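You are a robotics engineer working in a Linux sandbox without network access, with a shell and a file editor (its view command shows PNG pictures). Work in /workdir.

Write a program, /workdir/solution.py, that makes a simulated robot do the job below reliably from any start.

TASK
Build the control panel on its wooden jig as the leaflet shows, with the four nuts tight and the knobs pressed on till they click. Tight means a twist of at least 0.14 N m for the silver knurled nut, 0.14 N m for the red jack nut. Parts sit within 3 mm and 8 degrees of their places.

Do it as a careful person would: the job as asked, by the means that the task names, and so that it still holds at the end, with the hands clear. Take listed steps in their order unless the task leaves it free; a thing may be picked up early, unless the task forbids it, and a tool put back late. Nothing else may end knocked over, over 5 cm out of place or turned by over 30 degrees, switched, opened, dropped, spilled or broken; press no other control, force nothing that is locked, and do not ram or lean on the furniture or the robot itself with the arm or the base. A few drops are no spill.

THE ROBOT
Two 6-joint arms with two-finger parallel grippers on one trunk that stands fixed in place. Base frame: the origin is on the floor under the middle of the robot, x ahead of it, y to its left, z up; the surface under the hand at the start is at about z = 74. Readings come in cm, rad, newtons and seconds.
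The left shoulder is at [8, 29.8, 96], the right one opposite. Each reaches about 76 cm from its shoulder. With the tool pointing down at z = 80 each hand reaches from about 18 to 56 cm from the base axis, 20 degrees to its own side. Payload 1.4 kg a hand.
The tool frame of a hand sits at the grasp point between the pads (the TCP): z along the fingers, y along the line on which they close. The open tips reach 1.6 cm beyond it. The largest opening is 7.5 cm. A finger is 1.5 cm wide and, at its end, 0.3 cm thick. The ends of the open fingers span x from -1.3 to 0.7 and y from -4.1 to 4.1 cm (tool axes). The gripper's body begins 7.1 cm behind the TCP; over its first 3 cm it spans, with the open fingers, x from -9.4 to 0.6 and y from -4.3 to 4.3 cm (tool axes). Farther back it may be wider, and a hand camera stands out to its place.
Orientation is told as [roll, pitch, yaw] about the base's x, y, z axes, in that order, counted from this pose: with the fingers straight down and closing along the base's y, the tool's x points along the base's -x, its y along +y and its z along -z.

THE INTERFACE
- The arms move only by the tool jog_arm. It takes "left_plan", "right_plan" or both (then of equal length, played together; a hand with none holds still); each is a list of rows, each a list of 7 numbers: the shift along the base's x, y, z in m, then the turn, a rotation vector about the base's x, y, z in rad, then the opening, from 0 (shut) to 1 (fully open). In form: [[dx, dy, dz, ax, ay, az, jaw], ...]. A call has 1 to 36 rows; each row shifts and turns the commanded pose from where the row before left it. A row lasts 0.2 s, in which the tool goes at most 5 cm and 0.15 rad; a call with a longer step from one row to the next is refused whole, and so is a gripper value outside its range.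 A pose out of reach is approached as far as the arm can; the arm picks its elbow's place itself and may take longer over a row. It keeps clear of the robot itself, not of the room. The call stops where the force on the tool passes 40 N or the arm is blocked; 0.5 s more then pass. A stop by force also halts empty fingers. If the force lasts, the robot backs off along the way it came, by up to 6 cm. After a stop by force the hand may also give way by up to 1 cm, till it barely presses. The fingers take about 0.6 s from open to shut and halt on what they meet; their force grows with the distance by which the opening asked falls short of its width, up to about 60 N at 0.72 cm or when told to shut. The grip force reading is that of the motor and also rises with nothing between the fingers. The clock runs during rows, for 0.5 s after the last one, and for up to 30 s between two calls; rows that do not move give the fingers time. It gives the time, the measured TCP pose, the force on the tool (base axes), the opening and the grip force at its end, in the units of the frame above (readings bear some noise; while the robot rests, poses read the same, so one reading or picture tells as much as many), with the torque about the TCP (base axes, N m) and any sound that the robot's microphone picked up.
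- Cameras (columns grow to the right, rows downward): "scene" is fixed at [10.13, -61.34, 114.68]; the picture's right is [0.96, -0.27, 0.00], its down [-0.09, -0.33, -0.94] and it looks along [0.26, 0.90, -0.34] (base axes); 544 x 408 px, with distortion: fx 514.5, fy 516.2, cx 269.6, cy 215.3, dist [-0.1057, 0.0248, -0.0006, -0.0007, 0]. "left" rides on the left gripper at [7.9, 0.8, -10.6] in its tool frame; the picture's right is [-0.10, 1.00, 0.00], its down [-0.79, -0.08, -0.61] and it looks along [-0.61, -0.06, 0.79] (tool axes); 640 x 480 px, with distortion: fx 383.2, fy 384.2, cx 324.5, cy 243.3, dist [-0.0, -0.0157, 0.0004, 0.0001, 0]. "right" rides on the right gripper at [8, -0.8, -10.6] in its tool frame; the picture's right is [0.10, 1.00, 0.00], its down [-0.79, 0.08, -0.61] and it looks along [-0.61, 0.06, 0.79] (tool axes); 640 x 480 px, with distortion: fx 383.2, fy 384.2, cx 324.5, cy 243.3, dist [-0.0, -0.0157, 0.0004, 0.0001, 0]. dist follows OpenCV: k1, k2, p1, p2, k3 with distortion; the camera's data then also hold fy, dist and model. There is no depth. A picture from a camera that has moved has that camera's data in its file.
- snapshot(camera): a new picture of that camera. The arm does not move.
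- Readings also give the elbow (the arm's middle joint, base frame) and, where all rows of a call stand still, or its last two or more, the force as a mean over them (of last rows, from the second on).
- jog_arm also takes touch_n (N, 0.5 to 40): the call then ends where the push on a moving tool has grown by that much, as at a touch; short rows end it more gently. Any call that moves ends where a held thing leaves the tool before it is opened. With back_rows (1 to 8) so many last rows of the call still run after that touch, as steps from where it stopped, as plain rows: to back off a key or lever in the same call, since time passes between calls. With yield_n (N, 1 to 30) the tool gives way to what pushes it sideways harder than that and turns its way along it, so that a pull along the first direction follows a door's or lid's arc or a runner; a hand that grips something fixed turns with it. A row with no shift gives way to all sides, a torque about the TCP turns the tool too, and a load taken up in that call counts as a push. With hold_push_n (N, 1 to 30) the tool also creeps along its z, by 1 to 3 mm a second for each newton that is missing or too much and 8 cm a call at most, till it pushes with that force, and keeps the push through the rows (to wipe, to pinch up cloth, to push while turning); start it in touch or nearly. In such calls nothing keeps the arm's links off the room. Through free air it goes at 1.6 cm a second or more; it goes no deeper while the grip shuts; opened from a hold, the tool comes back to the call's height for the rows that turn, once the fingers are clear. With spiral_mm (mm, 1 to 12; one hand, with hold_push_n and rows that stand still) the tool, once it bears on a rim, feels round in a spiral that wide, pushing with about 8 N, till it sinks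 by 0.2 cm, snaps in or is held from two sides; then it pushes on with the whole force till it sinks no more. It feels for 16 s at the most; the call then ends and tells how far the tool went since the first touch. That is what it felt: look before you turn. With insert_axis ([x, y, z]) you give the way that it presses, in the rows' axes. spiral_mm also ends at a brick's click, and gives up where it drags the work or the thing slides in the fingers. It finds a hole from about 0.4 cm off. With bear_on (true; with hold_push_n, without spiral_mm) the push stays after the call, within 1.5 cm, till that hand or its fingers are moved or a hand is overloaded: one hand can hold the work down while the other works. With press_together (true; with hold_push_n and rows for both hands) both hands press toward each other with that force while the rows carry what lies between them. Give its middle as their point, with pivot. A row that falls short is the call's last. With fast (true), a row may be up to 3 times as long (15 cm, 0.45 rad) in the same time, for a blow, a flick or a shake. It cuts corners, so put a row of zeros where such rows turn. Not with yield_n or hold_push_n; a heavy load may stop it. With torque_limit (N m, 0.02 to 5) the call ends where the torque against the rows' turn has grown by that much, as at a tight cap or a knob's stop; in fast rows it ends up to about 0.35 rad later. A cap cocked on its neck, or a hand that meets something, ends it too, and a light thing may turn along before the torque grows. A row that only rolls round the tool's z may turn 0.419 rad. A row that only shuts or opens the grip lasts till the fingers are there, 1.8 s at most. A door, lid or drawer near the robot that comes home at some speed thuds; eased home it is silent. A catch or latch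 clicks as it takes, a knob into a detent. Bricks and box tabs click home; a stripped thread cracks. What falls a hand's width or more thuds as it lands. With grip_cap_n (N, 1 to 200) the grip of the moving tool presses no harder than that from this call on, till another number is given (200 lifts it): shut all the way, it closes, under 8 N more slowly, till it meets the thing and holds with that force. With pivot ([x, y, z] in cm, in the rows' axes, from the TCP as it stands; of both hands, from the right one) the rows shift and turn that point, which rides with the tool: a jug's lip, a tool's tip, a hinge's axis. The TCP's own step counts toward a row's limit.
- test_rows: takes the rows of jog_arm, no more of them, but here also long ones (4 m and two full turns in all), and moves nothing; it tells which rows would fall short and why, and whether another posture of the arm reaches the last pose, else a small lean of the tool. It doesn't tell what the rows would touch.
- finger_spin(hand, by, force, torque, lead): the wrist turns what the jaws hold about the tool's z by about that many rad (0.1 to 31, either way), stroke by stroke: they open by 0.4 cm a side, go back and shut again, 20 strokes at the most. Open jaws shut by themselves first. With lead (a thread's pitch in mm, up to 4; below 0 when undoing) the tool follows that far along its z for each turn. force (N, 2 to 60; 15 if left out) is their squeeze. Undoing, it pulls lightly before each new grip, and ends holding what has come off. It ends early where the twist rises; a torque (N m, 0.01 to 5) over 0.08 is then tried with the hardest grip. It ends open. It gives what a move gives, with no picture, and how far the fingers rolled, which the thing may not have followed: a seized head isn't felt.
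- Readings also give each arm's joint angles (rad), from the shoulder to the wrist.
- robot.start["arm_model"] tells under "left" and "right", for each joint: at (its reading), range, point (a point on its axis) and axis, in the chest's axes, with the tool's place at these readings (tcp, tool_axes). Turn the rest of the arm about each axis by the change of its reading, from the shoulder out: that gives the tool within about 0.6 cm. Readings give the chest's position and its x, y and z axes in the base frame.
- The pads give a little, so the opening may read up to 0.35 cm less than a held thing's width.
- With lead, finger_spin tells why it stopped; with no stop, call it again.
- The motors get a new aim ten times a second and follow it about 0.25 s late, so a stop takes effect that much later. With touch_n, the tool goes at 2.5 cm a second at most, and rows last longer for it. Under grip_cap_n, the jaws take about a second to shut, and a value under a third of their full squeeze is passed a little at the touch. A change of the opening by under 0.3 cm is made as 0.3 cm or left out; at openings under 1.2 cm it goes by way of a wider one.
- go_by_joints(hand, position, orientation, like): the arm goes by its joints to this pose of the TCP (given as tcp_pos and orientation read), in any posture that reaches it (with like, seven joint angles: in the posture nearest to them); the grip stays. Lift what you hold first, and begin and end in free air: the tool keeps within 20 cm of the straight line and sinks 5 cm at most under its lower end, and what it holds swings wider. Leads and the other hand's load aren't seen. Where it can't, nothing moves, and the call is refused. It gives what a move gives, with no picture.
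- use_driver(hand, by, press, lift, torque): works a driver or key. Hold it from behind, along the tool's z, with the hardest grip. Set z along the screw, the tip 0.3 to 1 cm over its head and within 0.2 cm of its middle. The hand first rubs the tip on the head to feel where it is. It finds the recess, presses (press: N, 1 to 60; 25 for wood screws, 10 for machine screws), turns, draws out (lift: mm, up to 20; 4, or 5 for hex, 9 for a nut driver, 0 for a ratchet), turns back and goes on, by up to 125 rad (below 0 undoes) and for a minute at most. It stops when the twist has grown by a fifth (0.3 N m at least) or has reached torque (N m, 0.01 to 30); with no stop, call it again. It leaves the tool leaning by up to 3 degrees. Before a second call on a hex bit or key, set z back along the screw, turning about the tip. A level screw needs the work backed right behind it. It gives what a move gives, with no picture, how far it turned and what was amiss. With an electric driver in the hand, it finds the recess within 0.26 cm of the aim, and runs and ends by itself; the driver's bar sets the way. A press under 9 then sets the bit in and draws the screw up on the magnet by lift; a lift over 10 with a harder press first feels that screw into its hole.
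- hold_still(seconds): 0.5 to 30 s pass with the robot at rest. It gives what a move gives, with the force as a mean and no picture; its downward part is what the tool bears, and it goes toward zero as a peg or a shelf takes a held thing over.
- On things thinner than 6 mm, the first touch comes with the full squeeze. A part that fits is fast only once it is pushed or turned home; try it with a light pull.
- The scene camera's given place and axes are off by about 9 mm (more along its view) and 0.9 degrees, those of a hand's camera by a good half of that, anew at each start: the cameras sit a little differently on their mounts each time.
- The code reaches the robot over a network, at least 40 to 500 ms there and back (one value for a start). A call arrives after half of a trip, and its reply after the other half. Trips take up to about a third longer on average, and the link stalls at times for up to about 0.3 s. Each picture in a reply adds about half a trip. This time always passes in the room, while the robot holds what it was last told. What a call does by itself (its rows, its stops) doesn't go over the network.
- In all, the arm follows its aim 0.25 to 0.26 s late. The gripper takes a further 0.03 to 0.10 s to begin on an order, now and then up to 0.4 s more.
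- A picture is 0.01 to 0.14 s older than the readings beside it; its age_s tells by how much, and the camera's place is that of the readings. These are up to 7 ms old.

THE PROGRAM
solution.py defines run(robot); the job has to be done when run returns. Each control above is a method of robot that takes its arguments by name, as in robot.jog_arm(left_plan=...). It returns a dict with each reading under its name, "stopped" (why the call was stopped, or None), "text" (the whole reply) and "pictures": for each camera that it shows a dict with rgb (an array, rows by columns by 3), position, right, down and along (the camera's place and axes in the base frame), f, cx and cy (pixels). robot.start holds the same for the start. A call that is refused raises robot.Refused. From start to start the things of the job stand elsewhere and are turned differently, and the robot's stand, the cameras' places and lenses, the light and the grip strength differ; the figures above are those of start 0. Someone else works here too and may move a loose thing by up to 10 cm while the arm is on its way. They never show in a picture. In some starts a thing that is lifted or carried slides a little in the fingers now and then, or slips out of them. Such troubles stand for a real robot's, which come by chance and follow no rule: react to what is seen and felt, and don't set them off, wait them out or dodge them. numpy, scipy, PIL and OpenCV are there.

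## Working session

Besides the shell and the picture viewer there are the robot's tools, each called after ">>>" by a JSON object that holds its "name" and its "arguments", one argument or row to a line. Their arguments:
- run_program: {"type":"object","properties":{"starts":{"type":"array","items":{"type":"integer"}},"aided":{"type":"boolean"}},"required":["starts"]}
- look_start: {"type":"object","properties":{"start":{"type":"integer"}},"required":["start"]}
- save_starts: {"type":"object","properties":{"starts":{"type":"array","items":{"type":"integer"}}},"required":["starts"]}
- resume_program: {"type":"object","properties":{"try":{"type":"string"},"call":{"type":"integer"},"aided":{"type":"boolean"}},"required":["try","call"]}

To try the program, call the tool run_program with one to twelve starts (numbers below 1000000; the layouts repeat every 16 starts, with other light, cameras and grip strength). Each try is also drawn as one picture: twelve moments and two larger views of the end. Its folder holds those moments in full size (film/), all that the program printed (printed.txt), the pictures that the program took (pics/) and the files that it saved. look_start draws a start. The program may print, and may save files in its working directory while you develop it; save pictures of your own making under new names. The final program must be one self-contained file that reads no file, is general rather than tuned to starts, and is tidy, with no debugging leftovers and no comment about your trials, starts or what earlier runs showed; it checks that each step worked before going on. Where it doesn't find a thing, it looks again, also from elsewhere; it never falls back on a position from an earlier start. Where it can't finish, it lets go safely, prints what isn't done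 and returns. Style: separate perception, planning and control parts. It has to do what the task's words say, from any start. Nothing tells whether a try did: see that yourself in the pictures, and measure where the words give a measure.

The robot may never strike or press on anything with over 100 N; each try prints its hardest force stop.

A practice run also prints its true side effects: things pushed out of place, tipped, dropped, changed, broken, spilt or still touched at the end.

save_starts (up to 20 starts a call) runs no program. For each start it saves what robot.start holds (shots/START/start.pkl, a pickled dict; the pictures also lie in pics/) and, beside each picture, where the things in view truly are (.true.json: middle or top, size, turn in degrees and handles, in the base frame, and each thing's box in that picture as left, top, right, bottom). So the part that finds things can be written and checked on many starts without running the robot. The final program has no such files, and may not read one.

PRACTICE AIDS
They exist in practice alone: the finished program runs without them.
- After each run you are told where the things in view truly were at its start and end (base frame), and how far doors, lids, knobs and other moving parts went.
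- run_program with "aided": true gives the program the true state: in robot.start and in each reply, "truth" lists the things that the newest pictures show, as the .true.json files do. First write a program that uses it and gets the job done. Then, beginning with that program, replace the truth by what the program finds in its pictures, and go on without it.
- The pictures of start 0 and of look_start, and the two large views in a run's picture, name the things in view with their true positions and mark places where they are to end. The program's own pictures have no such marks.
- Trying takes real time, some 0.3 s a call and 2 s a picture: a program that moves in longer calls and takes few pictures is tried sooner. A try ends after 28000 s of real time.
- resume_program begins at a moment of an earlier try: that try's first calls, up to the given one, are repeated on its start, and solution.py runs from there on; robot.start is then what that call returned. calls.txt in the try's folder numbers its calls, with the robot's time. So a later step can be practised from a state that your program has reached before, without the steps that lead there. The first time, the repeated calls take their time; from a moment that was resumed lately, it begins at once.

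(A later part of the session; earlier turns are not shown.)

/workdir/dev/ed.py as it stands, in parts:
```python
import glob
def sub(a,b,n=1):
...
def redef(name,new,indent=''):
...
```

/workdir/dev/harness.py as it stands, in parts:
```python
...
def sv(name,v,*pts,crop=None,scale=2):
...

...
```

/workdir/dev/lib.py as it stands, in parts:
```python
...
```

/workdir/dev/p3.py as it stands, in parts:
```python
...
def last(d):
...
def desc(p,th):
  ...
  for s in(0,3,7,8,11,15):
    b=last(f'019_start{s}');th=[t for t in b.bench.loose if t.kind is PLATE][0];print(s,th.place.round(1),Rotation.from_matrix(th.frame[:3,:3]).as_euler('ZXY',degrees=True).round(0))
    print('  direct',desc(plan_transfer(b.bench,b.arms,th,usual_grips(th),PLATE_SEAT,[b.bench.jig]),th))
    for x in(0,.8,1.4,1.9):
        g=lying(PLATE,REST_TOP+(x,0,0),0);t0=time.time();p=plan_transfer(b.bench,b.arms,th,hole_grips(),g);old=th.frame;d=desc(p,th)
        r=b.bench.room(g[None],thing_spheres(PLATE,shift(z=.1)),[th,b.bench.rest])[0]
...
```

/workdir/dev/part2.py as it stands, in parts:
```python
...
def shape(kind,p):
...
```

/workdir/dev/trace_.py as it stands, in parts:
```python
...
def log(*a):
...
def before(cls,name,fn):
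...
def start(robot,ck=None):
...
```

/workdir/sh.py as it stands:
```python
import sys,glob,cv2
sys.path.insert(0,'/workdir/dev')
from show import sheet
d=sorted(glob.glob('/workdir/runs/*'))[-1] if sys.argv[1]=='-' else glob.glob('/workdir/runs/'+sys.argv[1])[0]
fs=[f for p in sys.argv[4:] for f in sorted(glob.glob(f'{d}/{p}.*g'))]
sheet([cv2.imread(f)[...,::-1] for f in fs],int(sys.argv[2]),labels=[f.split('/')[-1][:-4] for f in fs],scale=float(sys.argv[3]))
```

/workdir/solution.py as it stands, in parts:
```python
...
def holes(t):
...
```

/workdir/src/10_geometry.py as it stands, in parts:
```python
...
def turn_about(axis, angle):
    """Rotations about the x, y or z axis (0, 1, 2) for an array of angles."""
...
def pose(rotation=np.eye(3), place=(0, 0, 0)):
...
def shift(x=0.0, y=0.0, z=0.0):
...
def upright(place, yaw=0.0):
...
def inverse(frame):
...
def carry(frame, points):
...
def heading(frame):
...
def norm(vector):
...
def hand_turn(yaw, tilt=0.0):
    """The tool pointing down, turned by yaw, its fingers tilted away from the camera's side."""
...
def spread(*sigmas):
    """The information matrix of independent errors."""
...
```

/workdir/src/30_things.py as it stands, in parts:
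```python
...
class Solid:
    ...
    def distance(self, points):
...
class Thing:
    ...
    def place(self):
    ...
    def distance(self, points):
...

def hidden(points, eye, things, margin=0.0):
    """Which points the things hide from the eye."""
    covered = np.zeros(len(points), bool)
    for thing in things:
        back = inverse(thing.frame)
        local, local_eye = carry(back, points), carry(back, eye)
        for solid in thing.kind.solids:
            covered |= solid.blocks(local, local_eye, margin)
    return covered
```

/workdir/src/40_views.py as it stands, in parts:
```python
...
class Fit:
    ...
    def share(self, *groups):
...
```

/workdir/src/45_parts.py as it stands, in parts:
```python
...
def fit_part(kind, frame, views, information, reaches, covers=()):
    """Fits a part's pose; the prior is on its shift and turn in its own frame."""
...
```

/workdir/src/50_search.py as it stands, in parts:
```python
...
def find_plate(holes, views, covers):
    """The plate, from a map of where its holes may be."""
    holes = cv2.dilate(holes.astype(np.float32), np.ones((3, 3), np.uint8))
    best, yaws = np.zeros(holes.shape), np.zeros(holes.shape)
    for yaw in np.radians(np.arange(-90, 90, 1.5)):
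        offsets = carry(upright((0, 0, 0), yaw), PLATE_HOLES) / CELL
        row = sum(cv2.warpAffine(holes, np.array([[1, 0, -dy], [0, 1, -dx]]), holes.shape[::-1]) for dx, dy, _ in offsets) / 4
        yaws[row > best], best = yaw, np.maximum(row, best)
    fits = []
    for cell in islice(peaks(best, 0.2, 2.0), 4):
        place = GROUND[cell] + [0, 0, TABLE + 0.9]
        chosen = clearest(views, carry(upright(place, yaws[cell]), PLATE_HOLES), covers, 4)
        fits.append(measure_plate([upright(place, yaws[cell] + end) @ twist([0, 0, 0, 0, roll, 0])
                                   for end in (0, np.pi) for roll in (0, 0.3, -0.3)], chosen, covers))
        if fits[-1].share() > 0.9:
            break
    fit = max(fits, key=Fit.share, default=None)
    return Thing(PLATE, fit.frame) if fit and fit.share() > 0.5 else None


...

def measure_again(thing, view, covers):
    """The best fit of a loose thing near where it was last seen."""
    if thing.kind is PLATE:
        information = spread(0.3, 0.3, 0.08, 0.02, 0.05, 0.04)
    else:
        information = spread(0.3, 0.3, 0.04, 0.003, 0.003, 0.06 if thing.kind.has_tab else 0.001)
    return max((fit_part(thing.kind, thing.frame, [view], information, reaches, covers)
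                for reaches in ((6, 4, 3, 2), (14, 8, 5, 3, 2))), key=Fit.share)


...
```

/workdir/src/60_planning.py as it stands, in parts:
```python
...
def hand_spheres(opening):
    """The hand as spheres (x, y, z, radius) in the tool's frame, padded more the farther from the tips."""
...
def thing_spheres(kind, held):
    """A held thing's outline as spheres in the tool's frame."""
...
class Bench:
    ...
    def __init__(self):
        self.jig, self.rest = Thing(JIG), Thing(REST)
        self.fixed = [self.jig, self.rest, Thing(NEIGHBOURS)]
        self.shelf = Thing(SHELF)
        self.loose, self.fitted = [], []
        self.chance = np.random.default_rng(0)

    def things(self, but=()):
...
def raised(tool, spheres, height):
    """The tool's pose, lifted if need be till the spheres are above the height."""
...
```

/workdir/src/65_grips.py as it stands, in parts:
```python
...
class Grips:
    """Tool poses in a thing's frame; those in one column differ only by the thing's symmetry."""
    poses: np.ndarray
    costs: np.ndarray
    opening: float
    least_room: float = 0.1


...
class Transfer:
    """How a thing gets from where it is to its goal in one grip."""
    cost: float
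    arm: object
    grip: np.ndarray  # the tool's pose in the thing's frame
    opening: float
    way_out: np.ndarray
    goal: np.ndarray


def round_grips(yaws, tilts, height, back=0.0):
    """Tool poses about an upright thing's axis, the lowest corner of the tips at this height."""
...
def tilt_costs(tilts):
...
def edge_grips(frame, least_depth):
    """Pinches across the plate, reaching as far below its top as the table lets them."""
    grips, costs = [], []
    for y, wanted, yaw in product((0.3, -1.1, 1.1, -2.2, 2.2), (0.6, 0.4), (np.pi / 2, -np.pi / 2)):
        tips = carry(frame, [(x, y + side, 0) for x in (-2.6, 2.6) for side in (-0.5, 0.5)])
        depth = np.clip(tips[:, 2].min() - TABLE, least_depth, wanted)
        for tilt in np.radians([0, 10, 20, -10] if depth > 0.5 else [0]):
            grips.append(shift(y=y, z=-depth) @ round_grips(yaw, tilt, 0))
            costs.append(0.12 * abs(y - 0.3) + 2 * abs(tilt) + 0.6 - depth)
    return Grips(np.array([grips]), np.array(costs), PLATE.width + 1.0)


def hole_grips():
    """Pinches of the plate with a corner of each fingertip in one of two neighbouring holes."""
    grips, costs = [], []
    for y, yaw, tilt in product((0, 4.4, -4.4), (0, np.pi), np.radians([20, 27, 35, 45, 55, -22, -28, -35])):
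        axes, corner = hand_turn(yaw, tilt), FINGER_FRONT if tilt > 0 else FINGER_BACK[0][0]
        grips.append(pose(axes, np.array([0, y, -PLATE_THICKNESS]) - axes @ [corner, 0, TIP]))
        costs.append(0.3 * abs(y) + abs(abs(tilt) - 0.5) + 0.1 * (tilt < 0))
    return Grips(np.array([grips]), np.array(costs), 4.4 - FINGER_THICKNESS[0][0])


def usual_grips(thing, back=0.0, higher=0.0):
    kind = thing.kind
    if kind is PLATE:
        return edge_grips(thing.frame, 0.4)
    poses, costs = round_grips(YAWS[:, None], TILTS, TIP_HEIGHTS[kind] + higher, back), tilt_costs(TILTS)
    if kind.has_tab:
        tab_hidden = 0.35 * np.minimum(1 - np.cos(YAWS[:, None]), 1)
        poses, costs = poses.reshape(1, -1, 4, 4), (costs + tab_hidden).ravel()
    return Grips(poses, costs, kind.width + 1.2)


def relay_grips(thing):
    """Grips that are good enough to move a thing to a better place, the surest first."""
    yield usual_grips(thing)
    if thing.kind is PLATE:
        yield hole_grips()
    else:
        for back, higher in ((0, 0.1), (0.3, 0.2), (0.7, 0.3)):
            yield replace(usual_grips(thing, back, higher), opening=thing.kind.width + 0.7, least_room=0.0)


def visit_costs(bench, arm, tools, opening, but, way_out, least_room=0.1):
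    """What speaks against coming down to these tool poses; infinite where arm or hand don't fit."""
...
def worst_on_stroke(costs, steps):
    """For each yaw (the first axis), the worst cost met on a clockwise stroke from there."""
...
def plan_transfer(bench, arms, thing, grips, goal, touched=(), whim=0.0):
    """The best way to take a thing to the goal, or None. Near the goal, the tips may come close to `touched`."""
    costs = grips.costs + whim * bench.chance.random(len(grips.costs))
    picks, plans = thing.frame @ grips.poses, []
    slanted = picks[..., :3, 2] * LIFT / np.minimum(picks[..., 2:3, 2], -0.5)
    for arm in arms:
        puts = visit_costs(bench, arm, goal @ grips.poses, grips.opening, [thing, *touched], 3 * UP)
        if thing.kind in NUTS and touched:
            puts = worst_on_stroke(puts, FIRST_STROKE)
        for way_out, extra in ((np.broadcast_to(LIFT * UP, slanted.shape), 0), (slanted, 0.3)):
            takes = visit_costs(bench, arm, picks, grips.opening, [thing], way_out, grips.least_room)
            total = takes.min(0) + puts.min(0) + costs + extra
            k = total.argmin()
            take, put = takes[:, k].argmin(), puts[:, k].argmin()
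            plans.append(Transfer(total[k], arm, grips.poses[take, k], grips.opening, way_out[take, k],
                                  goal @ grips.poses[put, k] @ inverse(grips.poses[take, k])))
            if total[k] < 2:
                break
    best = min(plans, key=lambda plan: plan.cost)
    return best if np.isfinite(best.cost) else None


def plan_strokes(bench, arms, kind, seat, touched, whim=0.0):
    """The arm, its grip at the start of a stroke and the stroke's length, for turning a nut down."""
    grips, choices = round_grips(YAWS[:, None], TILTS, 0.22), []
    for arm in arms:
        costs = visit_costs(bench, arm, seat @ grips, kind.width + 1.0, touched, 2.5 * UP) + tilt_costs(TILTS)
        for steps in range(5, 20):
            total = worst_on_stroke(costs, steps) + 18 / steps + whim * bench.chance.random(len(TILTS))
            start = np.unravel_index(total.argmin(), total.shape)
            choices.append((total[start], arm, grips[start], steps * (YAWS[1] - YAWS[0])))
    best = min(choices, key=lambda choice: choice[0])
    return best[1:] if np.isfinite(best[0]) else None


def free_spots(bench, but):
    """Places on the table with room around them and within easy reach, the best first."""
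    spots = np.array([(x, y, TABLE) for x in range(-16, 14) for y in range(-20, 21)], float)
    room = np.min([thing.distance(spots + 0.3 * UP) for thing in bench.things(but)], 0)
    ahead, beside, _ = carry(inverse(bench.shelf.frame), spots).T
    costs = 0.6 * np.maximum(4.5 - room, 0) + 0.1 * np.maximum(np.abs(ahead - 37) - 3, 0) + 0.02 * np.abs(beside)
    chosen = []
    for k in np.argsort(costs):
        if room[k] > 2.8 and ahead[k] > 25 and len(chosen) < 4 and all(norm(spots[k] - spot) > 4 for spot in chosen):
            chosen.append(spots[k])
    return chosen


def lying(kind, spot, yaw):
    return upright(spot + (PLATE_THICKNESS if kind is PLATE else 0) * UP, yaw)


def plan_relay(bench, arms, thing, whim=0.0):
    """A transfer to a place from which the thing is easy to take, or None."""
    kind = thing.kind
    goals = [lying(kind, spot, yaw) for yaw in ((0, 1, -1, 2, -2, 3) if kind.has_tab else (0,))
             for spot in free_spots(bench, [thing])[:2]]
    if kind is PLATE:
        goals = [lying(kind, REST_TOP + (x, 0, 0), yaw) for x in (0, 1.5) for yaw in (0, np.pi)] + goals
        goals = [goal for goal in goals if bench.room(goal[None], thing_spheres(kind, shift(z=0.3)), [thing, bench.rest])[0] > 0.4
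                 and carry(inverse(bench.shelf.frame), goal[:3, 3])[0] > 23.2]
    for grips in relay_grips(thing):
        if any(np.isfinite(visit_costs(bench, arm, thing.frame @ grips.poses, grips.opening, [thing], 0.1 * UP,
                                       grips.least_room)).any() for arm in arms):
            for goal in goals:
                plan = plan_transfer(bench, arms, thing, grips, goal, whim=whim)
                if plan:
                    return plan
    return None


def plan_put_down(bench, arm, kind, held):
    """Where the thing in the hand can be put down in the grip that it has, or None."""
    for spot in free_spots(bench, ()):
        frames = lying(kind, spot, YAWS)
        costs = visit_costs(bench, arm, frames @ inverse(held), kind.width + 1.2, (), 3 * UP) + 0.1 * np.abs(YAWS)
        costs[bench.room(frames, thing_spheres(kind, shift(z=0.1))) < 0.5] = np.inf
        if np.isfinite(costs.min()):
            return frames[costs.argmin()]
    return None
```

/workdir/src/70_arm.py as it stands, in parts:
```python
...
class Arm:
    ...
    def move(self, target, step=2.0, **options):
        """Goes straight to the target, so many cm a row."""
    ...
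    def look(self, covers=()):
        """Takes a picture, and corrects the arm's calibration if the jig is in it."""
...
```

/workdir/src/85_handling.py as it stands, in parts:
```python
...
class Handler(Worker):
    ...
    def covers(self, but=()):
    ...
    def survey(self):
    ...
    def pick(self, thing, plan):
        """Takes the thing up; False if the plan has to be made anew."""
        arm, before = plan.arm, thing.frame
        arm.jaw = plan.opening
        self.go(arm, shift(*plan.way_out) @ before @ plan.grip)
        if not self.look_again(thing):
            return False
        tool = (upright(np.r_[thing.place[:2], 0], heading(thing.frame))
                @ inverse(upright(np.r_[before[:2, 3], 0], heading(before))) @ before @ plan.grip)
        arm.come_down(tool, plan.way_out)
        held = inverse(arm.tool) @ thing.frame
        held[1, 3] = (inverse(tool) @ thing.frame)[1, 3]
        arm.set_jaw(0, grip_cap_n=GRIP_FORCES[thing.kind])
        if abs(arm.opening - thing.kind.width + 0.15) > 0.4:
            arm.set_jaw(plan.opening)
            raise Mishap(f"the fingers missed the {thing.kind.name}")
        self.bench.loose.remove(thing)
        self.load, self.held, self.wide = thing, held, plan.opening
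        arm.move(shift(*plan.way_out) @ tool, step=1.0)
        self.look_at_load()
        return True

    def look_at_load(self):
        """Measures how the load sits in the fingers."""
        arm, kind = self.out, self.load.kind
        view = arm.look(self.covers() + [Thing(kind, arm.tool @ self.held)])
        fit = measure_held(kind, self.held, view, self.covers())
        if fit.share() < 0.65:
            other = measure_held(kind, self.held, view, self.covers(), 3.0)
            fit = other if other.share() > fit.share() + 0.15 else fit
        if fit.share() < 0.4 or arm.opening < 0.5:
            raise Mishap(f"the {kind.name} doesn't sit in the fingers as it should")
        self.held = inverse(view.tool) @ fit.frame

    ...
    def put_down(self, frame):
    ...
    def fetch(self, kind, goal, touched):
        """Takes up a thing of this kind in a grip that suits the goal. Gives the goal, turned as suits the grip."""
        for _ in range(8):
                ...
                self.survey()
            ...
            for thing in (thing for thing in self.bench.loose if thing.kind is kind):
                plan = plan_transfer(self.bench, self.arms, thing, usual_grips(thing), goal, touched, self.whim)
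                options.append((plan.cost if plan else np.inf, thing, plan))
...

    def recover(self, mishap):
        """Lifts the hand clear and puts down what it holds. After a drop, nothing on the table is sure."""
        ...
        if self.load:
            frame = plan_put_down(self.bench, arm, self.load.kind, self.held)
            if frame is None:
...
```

```bash
cd /workdir/dev; cat > e2.py <<'E'
from ed import *
redef('hole_grips','''
def hole_grips():
    """Pinches of the plate with a corner of each fingertip in one of two neighbouring holes."""
    grips, costs = [], []
    for y, yaw, tilt in product((0, 4.4, -4.4), (0, np.pi), np.radians([16, 20, 27, 35, 45, 55, -18, -23, -28, -35])):
        axes, corner = hand_turn(yaw, tilt), FINGER_FRONT if tilt > 0 else FINGER_BACK[0][0]
        middle = corner * axes[:, 0] + TIP * axes[:, 2] - 0.15 * np.cos(yaw) * np.cos(2 * tilt) * np.sign(-tilt) * np.eye(3)[0]
        grips.append(pose(axes, np.array([0, y, -PLATE_THICKNESS]) - middle))
        costs.append(0.3 * abs(y) + 3 * max(0.45 - abs(tilt), 0) + 0.1 * (tilt < 0))
    return Grips(np.array([grips]), np.array(costs), 4.4 - FINGER_THICKNESS[0][0])
''')
sub('''def plan_relay(''','''def plate_spots(bench, but):
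    """Poses for the plate to lie in: those on its rest, and those where the mat has most room."""
    outline = thing_spheres(PLATE, shift(z=0.3))
    on_rest = [lying(PLATE, REST_TOP + (x, 0, 0), yaw) for yaw in (0, np.pi) for x in (0, 0.9, 1.5)]
    on_rest = [frame for frame in on_rest if bench.room(frame[None], outline, [*but, bench.rest])[0] > 0.3]
    x, y, yaw = (grid.ravel() for grid in np.meshgrid(range(-15, 14), range(-16, 17, 2), np.radians([0, 30, -30, 60, -60, 90, -90])))
    frames = lying(PLATE, np.c_[x, y, 0 * x + TABLE], yaw)
    fingers = np.array([(side * 2.6, 0, 0.9, 1.0) for side in (1, -1)])
    room = bench.room(frames, np.vstack([outline[::3], fingers]), but, 2.5)
    ahead = carry(inverse(bench.shelf.frame), frames[:, :3, 3])[:, 0]
    on_mat = []
    for k in np.argsort(0.1 * np.maximum(np.abs(ahead - 40) - 5, 0) + 0.3 * np.abs(yaw) - room):
        if room[k] > 0.5 and len(on_mat) < 8 and all(norm(frames[k, :, 3] - frame[:, 3]) > 3.5 for frame in on_mat):
            on_mat.append(frames[k])
    return on_rest, on_mat


def plan_relay(''')
E
python e2.py; cat > p4.py <<'E'
from p3 import *
g=hole_grips();print([(deg(np.arcsin(-p[2,0])),carry(p,[[.6,0,1.6],[-.516,0,1.6]]).round(2)[:,[0,2]].tolist()) for p in g.poses[0,[0,3,6,10]]])
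for s in(0,7,3):
    b=last(f'019_start{s}');th=[t for t in b.bench.loose if t.kind is PLATE][0];print(s,th.place.round(1))
    t0=time.time();R,M=plate_spots(b.bench,[th]);print(time.time()-t0)
    for g in M:
        p=plan_transfer(b.bench,b.arms,th,hole_grips(),g);d=desc(p,th);old=th.frame;th.frame=g
        print('  ',g[:2,3],deg(heading(g)),d,'flat',desc(plan_transfer(b.bench,b.arms,th,edge_grips(g,.2),PLATE_SEAT,[b.bench.jig]),th),'rest',desc(plan_transfer(b.bench,b.arms,th,hole_grips(),R[2]),th));th.frame=old
E
python p4.py
```

```text
[(np.float64(16.0), [[-0.13, -0.2], [0.95, 0.11]]), (np.float64(35.0), [[-0.05, -0.2], [0.86, 0.44]]), (np.float64(-18.0), [[-0.94, 0.14], [0.12, -0.2]]), (np.float64(16.0), [[0.13, -0.2], [-0.95, 0.11]])]
0 [-7.8 -7.9 -1.6]
0.1020512580871582
   [ 8. 14.] 0.0 l1.5/y0/yaw-0/t16 flat l1.2/y0/yaw-90/t0 rest l1.4/y0/yaw-0/t-18
   [ 5. 16.] 30.0 l1.6/y0/yaw-0/t16 flat l1.2/y0/yaw-90/t0 rest l1.0/y0/yaw-0/t-28
   [  8. -14.] -30.0 l1.5/y0/yaw-0/t16 flat l1.3/y0/yaw-90/t0 rest r1.7/y0/yaw-0/t-18
   [ 1. 16.] 60.0 l1.6/y0/yaw-0/t16 flat l1.2/y0/yaw-90/t0 rest l1.1/y0/yaw-0/t-28
   [ 11. -12.] 30.0 r1.5/y0/yaw-0/t16 flat l1.6/y2/yaw-90/t0 rest -
   [  5. -16.] -30.0 l1.5/y0/yaw-0/t16 flat l1.3/y0/yaw-90/t0 rest r1.4/y0/yaw-0/t-23
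   [ 12. -16.] 30.0 r1.5/y0/yaw-0/t16 flat r2.1/y-2/yaw90/t0 rest -
   [12. 10.] 30.0 l1.6/y0/yaw-0/t16 flat l1.2/y0/yaw-90/t0 rest -
7 [-6.1 -1.7 -2.3]
0.10194683074951172
   [ 8. 16.] 60.0 l2.2/y0/yaw-0/t16 flat - rest l2.9/y4/yaw-0/t-23
   [ -6. -16.] 30.0 r2.0/y0/yaw-0/t16 flat r1.3/y0/yaw90/t0 rest r1.4/y0/yaw-0/t-18
   [ -9. -14.] 60.0 r2.1/y0/yaw-0/t16 flat r1.6/y0/yaw-90/t0 rest r1.4/y0/yaw-0/t-18
   [-12. -16.] -30.0 - flat r1.2/y0/yaw90/t0 rest r1.1/y0/yaw-0/t-23
   [-8. 14.] 90.0 r2.0/y0/yaw-0/t16 flat r1.7/y-1/yaw-90/t0 rest r1.9/y0/yaw-0/t-18
   [-12. -12.] 60.0 r2.1/y0/yaw-0/t16 flat r1.7/y-2/yaw-90/t0 rest r1.1/y0/yaw-0/t-23
   [-12.  16.] 30.0 - flat r1.9/y-1/yaw-90/t0 rest r1.9/y0/yaw-0/t-18
   [ 1. 16.] -60.0 l2.1/y0/yaw-0/t16 flat r1.7/y-2/yaw90/t0 rest r1.8/y0/yaw-0/t-23
3 [-7.2 -4.6 -1.8]
0.09501075744628906
   [ -6. -16.] 30.0 r0.8/y0/yaw-0/t27 flat r1.4/y0/yaw90/t0 rest r1.2/y0/yaw-0/t20
   [-5. 16.] 90.0 r0.9/y0/yaw-0/t27 flat r1.5/y0/yaw-90/t0 rest r1.3/y0/yaw-0/t20
   [ 4. 16.] 90.0 r1.1/y0/yaw-0/t27 flat - rest r1.5/y0/yaw-0/t20
   [ 0. 16.] -90.0 l1.7/y0/yaw180/t-28 flat - rest l1.3/y0/yaw-0/t20
   [-9. 16.] -90.0 l2.6/y4/yaw-0/t27 flat r1.3/y0/yaw90/t0 rest l1.3/y0/yaw-0/t20
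   [ 8. 16.] 60.0 r2.2/y4/yaw-0/t27 flat - rest l2.1/y0/yaw-0/t20
   [ 10. -10.] 0.0 r0.8/y0/yaw-0/t27 flat r1.3/y0/yaw90/t0 rest r1.2/y0/yaw-0/t20
   [ 10. -14.] 0.0 r0.7/y0/yaw-0/t27 flat r1.3/y0/yaw90/t0 rest r1.1/y0/yaw-0/t20
```

```bash
cd /workdir; cat > dev/e3.py <<'E'
from ed import *
sub("if abs(arm.opening - thing.kind.width + 0.15) > 0.4:","if abs(arm.opening - plan.width + 0.15) > 0.4:")
sub('''    costs: np.ndarray
    opening: float
    least_room''','''    costs: np.ndarray
    width: float
    opening: float
    least_room''')
sub('''    grip: np.ndarray  # the tool's pose in the thing's frame
    opening''','''    grip: np.ndarray  # the tool's pose in the thing's frame
    width: float
    opening''')
sub("np.array(costs), PLATE.width + 1.0)","np.array(costs), PLATE.width, PLATE.width + 1.0)")
sub("np.array(costs), 4.4 - FINGER_THICKNESS[0][0])","np.array(costs), 3.6, 4.4 - FINGER_THICKNESS[0][0])")
sub("Grips(poses, costs, kind.width + 1.2)","Grips(poses, costs, kind.width, kind.width + 1.2)")
sub("grips.poses[take, k], grips.opening, way_out","grips.poses[take, k], grips.width, grips.opening, way_out")
E
(cd dev; python e3.py); cat > solution.py <<'E'
import sys; sys.path.insert(0,'/workdir/dev')
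import trace_ as T
from lib import *
from trace_ import log,f2,six,st
def tr(b,tag):
    v=b.out.look(b.covers());t=[x for x in T.R[0].truth if 'panel' in x['name']];log('TRUE',tag,t and (t[0]['centre'],t[0].get('yaw'),t[0].get('tilt')));sv(f'x{T.R[0].n}',v,scale=1)
def cycle(b,grips,goal,tag):
    log('=====',tag);th=[t for t in b.bench.loose if t.kind is PLATE][0]
    for _ in range(2):
        try:
            p=plan_transfer(b.bench,b.arms,th,grips(th),goal)
            if not p: log('no plan');return
            if not b.pick(th,p): continue
            tr(b,'lifted');b.put_down(p.goal);tr(b,'down');return
        except Mishap as e:
            b.recover(e);tr(b,'mishap');b.survey();return
def run(robot):
    b=T.start(robot,'/workdir/runs/019_start7/ck_200.pkl')
    A,B=lying(PLATE,np.array([-6,-16,TABLE]),.5),lying(PLATE,np.array([-12,-12,TABLE]),1.0)
    cycle(b,lambda th:hole_grips(),A,'hole')
    for g in(B,A,B,lying(PLATE,REST_TOP,0)): cycle(b,lambda th:edge_grips(th.frame,.2),g,'flat')
    cycle(b,lambda th:hole_grips(),A,'hole')
    cycle(b,lambda th:hole_grips(),lying(PLATE,REST_TOP,0),'hole')
E
```

```text
(no output)
```

>>> {"name": "resume_program", "arguments": {
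  "try": "019_start7",
  "call": 200,
  "aided": true
}}

```text
start 7: the program ran to its end; ended at 449 s after 40 calls; force stops 0; side effects: none; picture: runs/022_start7/film.png
truly, at the start (base frame, cm): large volume potentiometer middle [55.5, 1.6, 75.8], turned -78.0 degrees; large volume potentiometer middle [33.8, 3.6, 75.8], turned -1.0 degrees; blue tone potentiometer middle [42.6, 4.0, 75.8], turned -148.0 degrees; black jack socket middle [53.2, 6.9, 75.0], turned 156.0 degrees; tapered control panel middle [32.0, -11.7, 74.1], turned -91.0 degrees; silver knurled nut middle [41.4, -22.6, 74.4], turned 117.0 degrees; silver knurled nut middle [50.3, -20.5, 74.4], turned -100.0 degrees; silver knurled nut middle [42.9, -31.1, 74.4], turned 58.0 degrees; red jack nut middle [49.3, -2.0, 74.4], turned 128.0 degrees; black skirted knob middle [34.3, 9.7, 74.9], turned -175.0 degrees; black skirted knob middle [49.3, -28.0, 74.9], turned -122.0 degrees; black skirted knob middle [43.8, -16.3, 74.9], turned 175.0 degrees; short spreader middle [41.0, 35.8, 76.4], turned 0.0 degrees; steel pole piece middle [32.0, -38.0, 75.8], turned -90.0 degrees; steel pole piece middle [36.0, -38.0, 75.8], turned -90.0 degrees; steel pole piece middle [40.0, -38.0, 75.8], turned -90.0 degrees
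truly, at the end (base frame, cm): large volume potentiometer middle [38.3, -7.8, 77.7], turned -90.0 degrees; large volume potentiometer middle [38.5, -3.5, 77.7], turned -90.0 degrees; blue tone potentiometer middle [38.4, -12.2, 77.7], turned -90.0 degrees; black jack socket middle [38.4, -16.6, 76.9], turned -90.0 degrees; tapered control panel middle [25.2, -21.4, 74.1], turned -33.0 degrees; silver knurled nut middle [41.4, -22.6, 74.4], turned 117.0 degrees; silver knurled nut middle [50.3, -20.5, 74.4], turned -100.0 degrees; silver knurled nut middle [42.9, -31.1, 74.4], turned 58.0 degrees; black skirted knob middle [34.3, 9.7, 74.9], turned -175.0 degrees; black skirted knob middle [49.3, -28.0, 74.9], turned -122.0 degrees; black skirted knob middle [43.8, -16.3, 74.9], turned 175.0 degrees; steel pole piece middle [32.0, -38.0, 75.8], turned -90.0 degrees; steel pole piece middle [36.0, -38.0, 75.8], turned -90.0 degrees; steel pole piece middle [40.0, -38.0, 75.8], turned -90.0 degrees; steel pole piece middle [36.0, -42.0, 75.8], turned -90.0 degrees; steel pole piece middle [44.0, -38.0, 75.8], turned -90.0 degrees
```

```bash
cd /workdir; cut -c1-150 runs/022*/log.txt
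```

```text
[200] ===== hole
[200] pick plate (-6.1 -1.7 -2.3) right cost 2.0 yaw -1 tilt 16 out(0.0 0.0 4.5)
[202]  again 0.95 (-0.00 -0.01 0.02) jig 1 err(0.0 0.0 0.0)0
[202] pick plate (-6.1 -1.7 -2.3) right cost 1.7 yaw -1 tilt 19 out(0.0 0.0 4.5)
[204]  again 0.93 (-0.00 -0.00 0.01) jig 1 err(0.0 0.0 0.0)0
[207]  down (-0.00 0.02 0.04) F(0 0 1) M-0.06 o4.16
[208]  shut F(-0 -0 1) M0.00 o3.30
[210]  held 0.87/0.00 (-0.04 -0.00 0.02)(-0 0 0) jig 1 (-0.00 -0.00 0.01) err(-0.0 0.1 0.0)0 
[211] TRUE lifted ([31.9, -11.8, 78.5], -91.0, 0)
[213]  held 0.80/0.00 (0.00 -0.00 -0.00)(0 -0 -0) jig 1 (0.02 0.02 0.03) err(0.1 0.0 0.0)-0 
[216]  down (0.09 0.03 0.06) F(-2 -2 9) M0.01 o3.30
[219] TRUE down ([32.2, -25.8, 74.1], -62.0, 0)
[219] ===== flat
[219] pick plate (-6.0 -16.0 -2.3) right cost 1.5 yaw -61 tilt 0 out(0.0 0.0 4.5)
[221]  again 0.94 (0.17 0.00 -0.00) jig 0 err(0.0 -0.1 -0.0)0
[225]  down (-0.07 -0.01 0.07) F(-0 -0 1) M0.02 o4.81
[226]  shut F(0 -0 -0) M0.05 o3.33
[228]  held 0.46/0.00 (-0.03 -0.09 -0.20)(-2 -3 -0) jig 0 (0.00 0.00 0.00) err(0.4 -0.8 -0.2)0 
[228]  held 0.48/0.00 (0.02 -0.27 -0.43)(2 2 0) jig 0 (0.00 0.00 0.00) err(0.5 -1.0 -0.4)1 LOOSE
[229] TRUE lifted ([31.9, -25.2, 78.4], -62.0, 2)
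[231]  held 0.50/0.00 (0.00 -0.18 -0.02)(-0 -1 0) jig 1 (0.06 -0.02 0.02) err(1.0 -0.7 -0.3)1 
[231]  held 0.51/0.00 (0.00 -0.19 -0.04)(-0 -0 0) jig 1 (0.06 -0.02 0.02) err(1.0 -0.7 -0.3)1 LOOSE
[235]  down (-0.04 -0.07 0.05) F(-1 0 -0) M-0.03 o3.35
[238] TRUE down ([25.2, -21.4, 74.1], -33.0, 0)
[238] ===== flat
[238] pick plate (-12.0 -12.0 -2.3) right cost 1.5 yaw -33 tilt 0 out(0.0 0.0 4.5)
[240]  again 0.96 (-0.04 1.00 -0.08) jig 1 err(0.0 -0.1 -0.1)1
[240] no plan
[240] ===== flat
[240] no plan
[240] ===== flat
[240] no plan
[240] ===== hole
[240] no plan
[240] ===== hole
[240] no plan
```

```bash
cd /workdir; python sh.py '022*' 2 0.8 0221a 0228h x229 0240a
```

```text
(no output)
```

View /workdir/v/a.png

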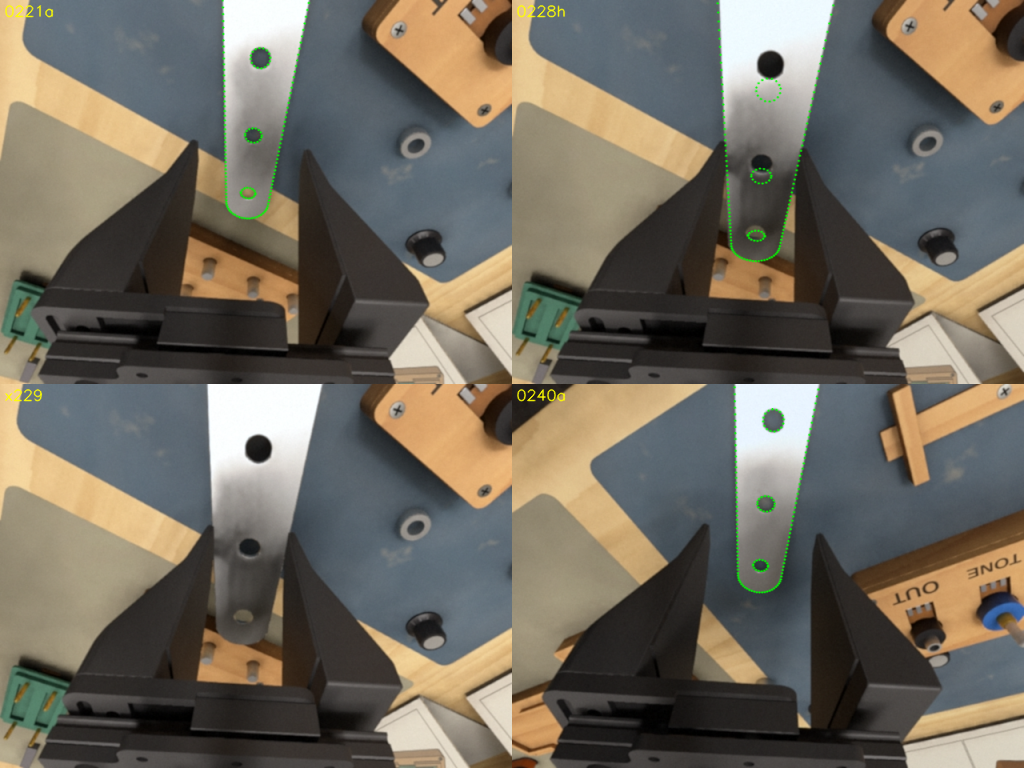

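```bash
cd /workdir/dev; cat > e4.py <<'E'
from ed import *
# perception
redef('measure_held','''
def measure_held(kind, held, view, covers):
    """The best fit of a thing between the fingers; the pads leave it free only in their own plane."""
    axes = np.kron(np.eye(2), turn_about(2, np.arctan2(-held[1, 0], held[1, 1])))

    def fit_from(start, doubt, reaches):
        information = spread(0.15 * doubt, 0.04, 0.06 * doubt, 0.01 + 0.03 * (kind is PLATE), 0.03 * doubt,
                             0.08 if kind.has_tab or kind is PLATE else 0.001)
        fits = [fit_part(kind, start @ upright((0, 0, 0), yaw), [view], axes @ information @ axes.T, reaches, covers)
                for yaw in ((0, -0.14, 0.14, -0.28, 0.28) if kind.has_tab else (0,))]
        marks = [fit.matched[fit.groups == TAB_EDGE].sum() - 0.55 * (fit.groups == TAB_EDGE).sum() for fit in fits]
        return fits[np.argmax(marks)] if max(marks) > max(marks[0], 0) + 4 else fits[0]

    unmoved = fit_from(view.tool @ held, 1, (5, 3, 2, 2))
    if unmoved.share() > 0.72:
        return unmoved
    slides = (0, 0.35, -0.35, 0.7, -0.7) + (1.1, -1.1, 1.5, -1.5) * (kind is PLATE)
    slid = max((fit_from(view.tool @ shift(x=x) @ held, 3, (10, 6, 3, 2, 2)) for x in slides), key=Fit.share)
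    return slid if slid.share() > unmoved.share() + 0.12 else unmoved
''')
sub('''def measure_again(''','''def settled(kind, frame):
    """A measured pose, made exact if the thing rests flat on the table, and never sunk into it."""
    heights = carry(frame, [(x, y, 0) for x in (-1.8, 1.8) for y in (-7, 7)])[:, 2] if kind is PLATE else frame[2, 3:]
    heights = heights - lying(kind, TABLE * UP, 0)[2, 3]
    if heights.max() < 0.3:
        return lying(kind, np.r_[frame[:2, 3], TABLE], heading(frame))
    return shift(z=max(0.0, -heights.min())) @ frame


def measure_again(''')
sub("return Thing(PLATE, fit.frame) if fit","return Thing(PLATE, settled(PLATE, fit.frame)) if fit")
redef('lying','')
sub('''def hidden(points''','''def lying(kind, spot, yaw):
    """The pose of a thing that lies on a level surface."""
    return upright(spot + (PLATE_THICKNESS if kind is PLATE else 0) * UP, yaw)


def hidden(points''')
# planning
redef('hole_grips','''
def hole_grips():
    """Pinches of the plate with a corner of each fingertip in one of two neighbouring holes."""
    grips, costs = [], []
    for y, yaw, tilt in product((0, 4.4, -4.4), (0, np.pi), np.radians([16, 20, 27, 35, 45, 55, -18, -23, -28, -35])):
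        corner = FINGER_FRONT if tilt > 0 else FINGER_BACK[0][0]
        spot = upright((0, y, -PLATE_THICKNESS), yaw) @ shift(x=-0.15 * np.sign(tilt) * np.cos(2 * tilt))
        grips.append(spot @ pose(hand_turn(0, tilt)) @ shift(-corner, 0, -TIP))
        costs.append(0.3 * abs(y) + 3 * max(0.45 - abs(tilt), 0) + 0.1 * (tilt < 0))
    return Grips(np.array([grips]), np.array(costs), 3.6, 4.4 - FINGER_THICKNESS[0][0])
''')
redef('usual_grips','''
def part_grips(kind, back=0.0, higher=0.0):
    """Grips round an upright part; `back` moves it toward the fingers' front edge."""
    poses, costs = round_grips(YAWS[:, None], TILTS, TIP_HEIGHTS[kind] + higher, back), tilt_costs(TILTS)
    if kind.has_tab:
        tab_hidden = 0.35 * np.minimum(1 - np.cos(YAWS[:, None]), 1)
        poses, costs = poses.reshape(1, -1, 4, 4), (costs + tab_hidden).ravel()
    return Grips(poses, costs, kind.width, kind.width + 1.2)
''')
redef('relay_grips','''
def relay_grips(kind):
    """Grips that are good enough to move a part to a better place, the surest first."""
    yield part_grips(kind)
    for back, higher in ((0, 0.1), (0.3, 0.2), (0.7, 0.3)):
        yield replace(part_grips(kind, back, higher), opening=kind.width + 0.7, least_room=0.0)
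''')
sub('''    way_out: np.ndarray
    goal: np.ndarray
''','''    way_out: np.ndarray
    goal: np.ndarray
    final: bool
''')
redef('plan_transfer','''
def plan_transfer(bench, arms, thing, start, grips, goal, touched=()):
    """The best way to take a thing from start to goal, or None.

    A final goal comes with the things that the tips may touch there.
    """
    costs, picks, plans = bench.varied(grips.costs), start @ grips.poses, []
    slanted = picks[..., :3, 2] * LIFT / np.minimum(picks[..., 2:3, 2], -0.5)
    beneath = [other for other in bench.fitted + [bench.jig] if other.distance(start[None, :3, 3])[0] < 0.5]
    for arm in arms:
        puts = visit_costs(bench, arm, goal @ grips.poses, grips.opening, [thing, *touched], 3 * UP)
        if thing.kind in NUTS and touched:
            puts = worst_on_stroke(puts, FIRST_STROKE)
        for way_out, extra in ((np.broadcast_to(LIFT * UP, slanted.shape), 0), (slanted, 0.3)):
            takes = visit_costs(bench, arm, picks, grips.opening, [thing, *beneath], way_out, grips.least_room)
            total = takes.min(0) + puts.min(0) + costs + extra
            k = total.argmin()
            take, put = takes[:, k].argmin(), puts[:, k].argmin()
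            plans.append(Transfer(total[k], arm, grips.poses[take, k], grips.width, grips.opening, way_out[take, k],
                                  goal @ grips.poses[put, k] @ inverse(grips.poses[take, k]), bool(touched)))
            if total[k] < 2:
                break
    best = min(plans, key=lambda plan: plan.cost)
    return best if np.isfinite(best.cost) else None
''')
sub("    beneath = [other for other in bench.fitted + [bench.jig] if other.distance(start[None, :3, 3])[0] < 0.5]\n","    beneath = [bench.jig] if start[2, 3] > -1 else []\n")
sub("def plan_strokes(bench, arms, kind, seat, touched, whim=0.0):","def plan_strokes(bench, arms, kind, seat, touched):")
sub("2.5 * UP) + tilt_costs(TILTS)\n","2.5 * UP) + bench.varied(tilt_costs(TILTS))\n")
sub(" + 18 / steps + whim * bench.chance.random(len(TILTS))"," + 18 / steps")
sub('''        self.chance = np.random.default_rng(0)
''','''        self.whim, self.chance = 0.0, np.random.default_rng(0)

    def varied(self, costs):
        """Costs with some chance in them, so that a new attempt differs from the one before."""
        return costs + self.whim * self.chance.random(np.shape(costs))
''')
redef('plate_spots','''
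def plate_spots(bench, but):
    """Poses for the plate to lie in: those on its rest, and those where the mat has most room."""
    outline = thing_spheres(PLATE, shift(z=0.3))
    on_rest = [lying(PLATE, REST_TOP + (x, 0, 0), yaw) for yaw in (0, np.pi) for x in (0, 0.9, 1.5)]
    on_rest = [frame for frame in on_rest if bench.room(frame[None], outline, [*but, bench.rest])[0] > 0.3]
    x, y, yaw = np.array(list(product(range(-15, 14), range(-16, 17, 2), np.radians(np.arange(-90, 91, 30))))).T
    frames = lying(PLATE, np.c_[x, y, np.full(len(x), TABLE)], yaw)
    fingers = np.array([(side * 2.6, 0, 0.9, 1.0) for side in (1, -1)])
    room = bench.room(frames, np.vstack([outline[::3], fingers]), but, 2.5)
    ahead = carry(inverse(bench.shelf.frame), frames[:, :3, 3])[:, 0]
    costs = 0.1 * np.maximum(np.abs(ahead - 40) - 5, 0) + 0.3 * np.abs(yaw) + 0.03 * np.abs(y) - room
    return on_rest, frames[best_apart(frames[:, :3, 3], np.where(room > 0.5, costs, np.inf), 10)]
''')
redef('free_spots','''
def best_apart(places, costs, most):
    """The indices of the cheapest places that aren't close to each other."""
    chosen, costs = [], costs.copy()
    while len(chosen) < most and np.isfinite(costs.min()):
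        chosen.append(costs.argmin())
        costs[norm(places - places[chosen[-1]]) < 4] = np.inf
    return chosen


def free_spots(bench, but):
    """Places on the table with room around them and within easy reach, the best first."""
    spots = np.array([(x, y, TABLE) for x in range(-16, 14) for y in range(-20, 21)], float)
    room = np.min([thing.distance(spots + 0.3 * UP) for thing in bench.things(but)], 0)
    ahead, beside, _ = carry(inverse(bench.shelf.frame), spots).T
    costs = 0.6 * np.maximum(4.5 - room, 0) + 0.1 * np.maximum(np.abs(ahead - 37) - 3, 0) + 0.02 * np.abs(beside)
    return spots[best_apart(spots, np.where((room > 2.8) & (ahead > 25), costs, np.inf), 6)]
''')
redef('plan_relay','''
def plan_plate(bench, arms, plate, goal, touched):
    """The plate's next move. It is best taken by its edges where it lies raised, and gets there by its holes."""
    def by_edges(start, least_depth):
        return plan_transfer(bench, arms, plate, start, edge_grips(start, least_depth), goal, touched)

    def by_holes(spots, least_depth):
        plans = [(plan_transfer(bench, arms, plate, plate.frame, hole_grips(), spot), by_edges(spot, least_depth))
                 for spot in spots if norm(spot[:3, 3] - plate.place) > 0.5]
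        plans = [(relay.cost + onward.cost, relay) for relay, onward in plans if relay and onward]
        return min(plans, key=lambda plan: plan[0])[1] if plans else None

    on_rest, on_mat = plate_spots(bench, [plate])
    return (by_edges(plate.frame, 0.4) or by_holes(on_rest, 0.4)
            or by_edges(plate.frame, PLATE_THICKNESS) or by_holes(on_mat, PLATE_THICKNESS))


def plan_relay(bench, arms, part):
    """A transfer to a place from which the part is easy to take, or None."""
    kind, spots = part.kind, free_spots(bench, [part])[:3]
    goals = [lying(kind, spot, yaw) for yaw in ((0, 1, -1, 2, -2, 3) if kind.has_tab else (0,)) for spot in spots
             if norm(spot - part.place) > 2]
    for grips in relay_grips(kind):
        if any(np.isfinite(visit_costs(bench, arm, part.frame @ grips.poses, grips.opening, [part], 0.1 * UP,
                                       grips.least_room)).any() for arm in arms):
            for goal in goals:
                plan = plan_transfer(bench, arms, part, part.frame, grips, goal)
                if plan:
                    return plan
    return None


def plan_fetch(bench, arms, things, goal, touched, fussy):
    """Which of these like things to take next, and how. If fussy, a poor grip is bettered by a relay."""
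    if things[0].kind is PLATE:
        return things[0], plan_plate(bench, arms, things[0], goal, touched)
    options = []
    for part in things:
        plan = plan_transfer(bench, arms, part, part.frame, part_grips(part.kind), goal, touched)
        options.append((plan.cost if plan else np.inf, part, plan))
        if options[-1][0] < 1.5:
            break
    for cost, part, plan in sorted(options, key=lambda option: option[0]):
        if cost > (2.0 + bench.whim if fussy else 99):
            plan = plan_relay(bench, arms, part) or plan
        if plan:
            return part, plan
    return things[0], None
''')
redef('plan_put_down','''
def plan_put_down(bench, arm, kind, held):
    """Where the thing in the hand can be put down in the grip that it has, or None."""
    if kind is PLATE:
        on_rest, on_mat = plate_spots(bench, ())
        choices = [frame[None] for frame in [*on_rest, *on_mat]]
    else:
        choices = [lying(kind, spot, YAWS) for spot in free_spots(bench, ())]
    for frames in choices:
        tools = np.array([raised(tool, hand_spheres(kind.width), TABLE) for tool in frames @ inverse(held)])
        costs = visit_costs(bench, arm, tools, kind.width + 1.2, (), 3 * UP) + 0.1 * np.abs(np.arctan2(frames[:, 1, 0], frames[:, 0, 0]))
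        if np.isfinite(costs.min()):
            return tools[costs.argmin()] @ held
    return None
''')
E
python e4.py; sed -n '/^class Handler/,$p' ../src/85_handling.py | head -3; grep -n "shut\|snap\|heard" ../runs/018_start12/log.txt | tail -22 | cut -c1-110; grep -n -A12 "pick knob" ../runs/018_start12/log.txt | tail -14 | cut -c1-120; tail -12 ../runs/018_start12/log.txt | cut -c1-120
```

```text
class Handler(Worker):
    """Carries one thing at a time: `load` is that thing and `held` its pose in the tool's frame."""

6:[83]  shut F(1 -1 1) M-0.03 o2.29
18:[104]  shut F(-0 0 0) M-0.02 o2.29
29:[126]  shut F(0 0 0) M-0.01 o2.26
40:[145]  shut F(-1 -0 -0) M0.01 o1.90
52:[163]  shut F(-0 0 1) M-0.01 o3.51
63:[189]  shut F(-0 0 -0) M0.00 o1.69
93:[287]  shut F(0 -0 0) M0.00 o1.64
125:[388]  shut F(0 0 0) M0.00 o1.69
155:[485]  shut F(1 -0 0) M-0.01 o2.05
193:[578] TEXT heard: snap
206:[600] TEXT heard: snap
219:[622] TEXT heard: snap
209-[604]  seated 0.83 (0.02 0.07 0.13)(-0 0 0) jig 1 err(-0.1 -0.0 0.1)
210-[604] STEP 11 cpu 42
211:[604] pick knob (12.7 3.1 -2.5) left cost 0.8 yaw -120 tilt 0 out(0.0 0.0 4.5)
212-[606]  again 0.77 (-0.06 0.00 0.02) jig 1 err(0.0 0.0 0.1)
213-[608]  down (0.05 0.03 0.02) F(-1 0 0) M-0.01 o3.17
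214-[611]  held 0.96/0.00 (0.03 0.05 0.02)(1 -1 -0) jig 1 (-0.00 -0.01 -0.02) err(0.0 0.0 0.0) 
215-[614]  held 0.96/0.00 (0.01 0.01 0.03)(-0 -0 0) jig 1 (-0.01 0.01 -0.03) err(-0.1 0.0 0.0) 
216-[619]   load z2.30 (0.02 -0.01 0.08)(0 0 0) F(-2 1 1) M-0.03 o1.85
217-[620]   load z1.65 (0.02 0.01 0.34)(0 0 -0) F(-1 0 6) M0.02 o1.85
218-[621]   load z1.40 (0.01 0.01 0.54)(0 0 0) F(1 -0 9) M0.00 o1.85
219-[622] TEXT heard: snap
220-[622]   load z1.15 (-0.04 0.00 0.63)(0 0 0) F(2 -2 14) M-0.02 o1.85
221-[623]   load z1.95 (-0.04 -0.02 -0.00)(0 0 -0) F(-1 0 1) M0.04 o1.85
222-[626]  seated 0.83 (-0.02 0.02 0.10)(-0 -0 0) jig 1 err(-0.0 -0.0 0.1)
[604] pick knob (12.7 3.1 -2.5) left cost 0.8 yaw -120 tilt 0 out(0.0 0.0 4.5)
[606]  again 0.77 (-0.06 0.00 0.02) jig 1 err(0.0 0.0 0.1)
[608]  down (0.05 0.03 0.02) F(-1 0 0) M-0.01 o3.17
[611]  held 0.96/0.00 (0.03 0.05 0.02)(1 -1 -0) jig 1 (-0.00 -0.01 -0.02) err(0.0 0.0 0.0) 
[614]  held 0.96/0.00 (0.01 0.01 0.03)(-0 -0 0) jig 1 (-0.01 0.01 -0.03) err(-0.1 0.0 0.0) 
[619]   load z2.30 (0.02 -0.01 0.08)(0 0 0) F(-2 1 1) M-0.03 o1.85
[620]   load z1.65 (0.02 0.01 0.34)(0 0 -0) F(-1 0 6) M0.02 o1.85
[621]   load z1.40 (0.01 0.01 0.54)(0 0 0) F(1 -0 9) M0.00 o1.85
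[622] TEXT heard: snap
[622]   load z1.15 (-0.04 0.00 0.63)(0 0 0) F(2 -2 14) M-0.02 o1.85
[623]   load z1.95 (-0.04 -0.02 -0.00)(0 0 -0) F(-1 0 1) M0.04 o1.85
[626]  seated 0.83 (-0.02 0.02 0.10)(-0 -0 0) jig 1 err(-0.0 -0.0 0.1)
```

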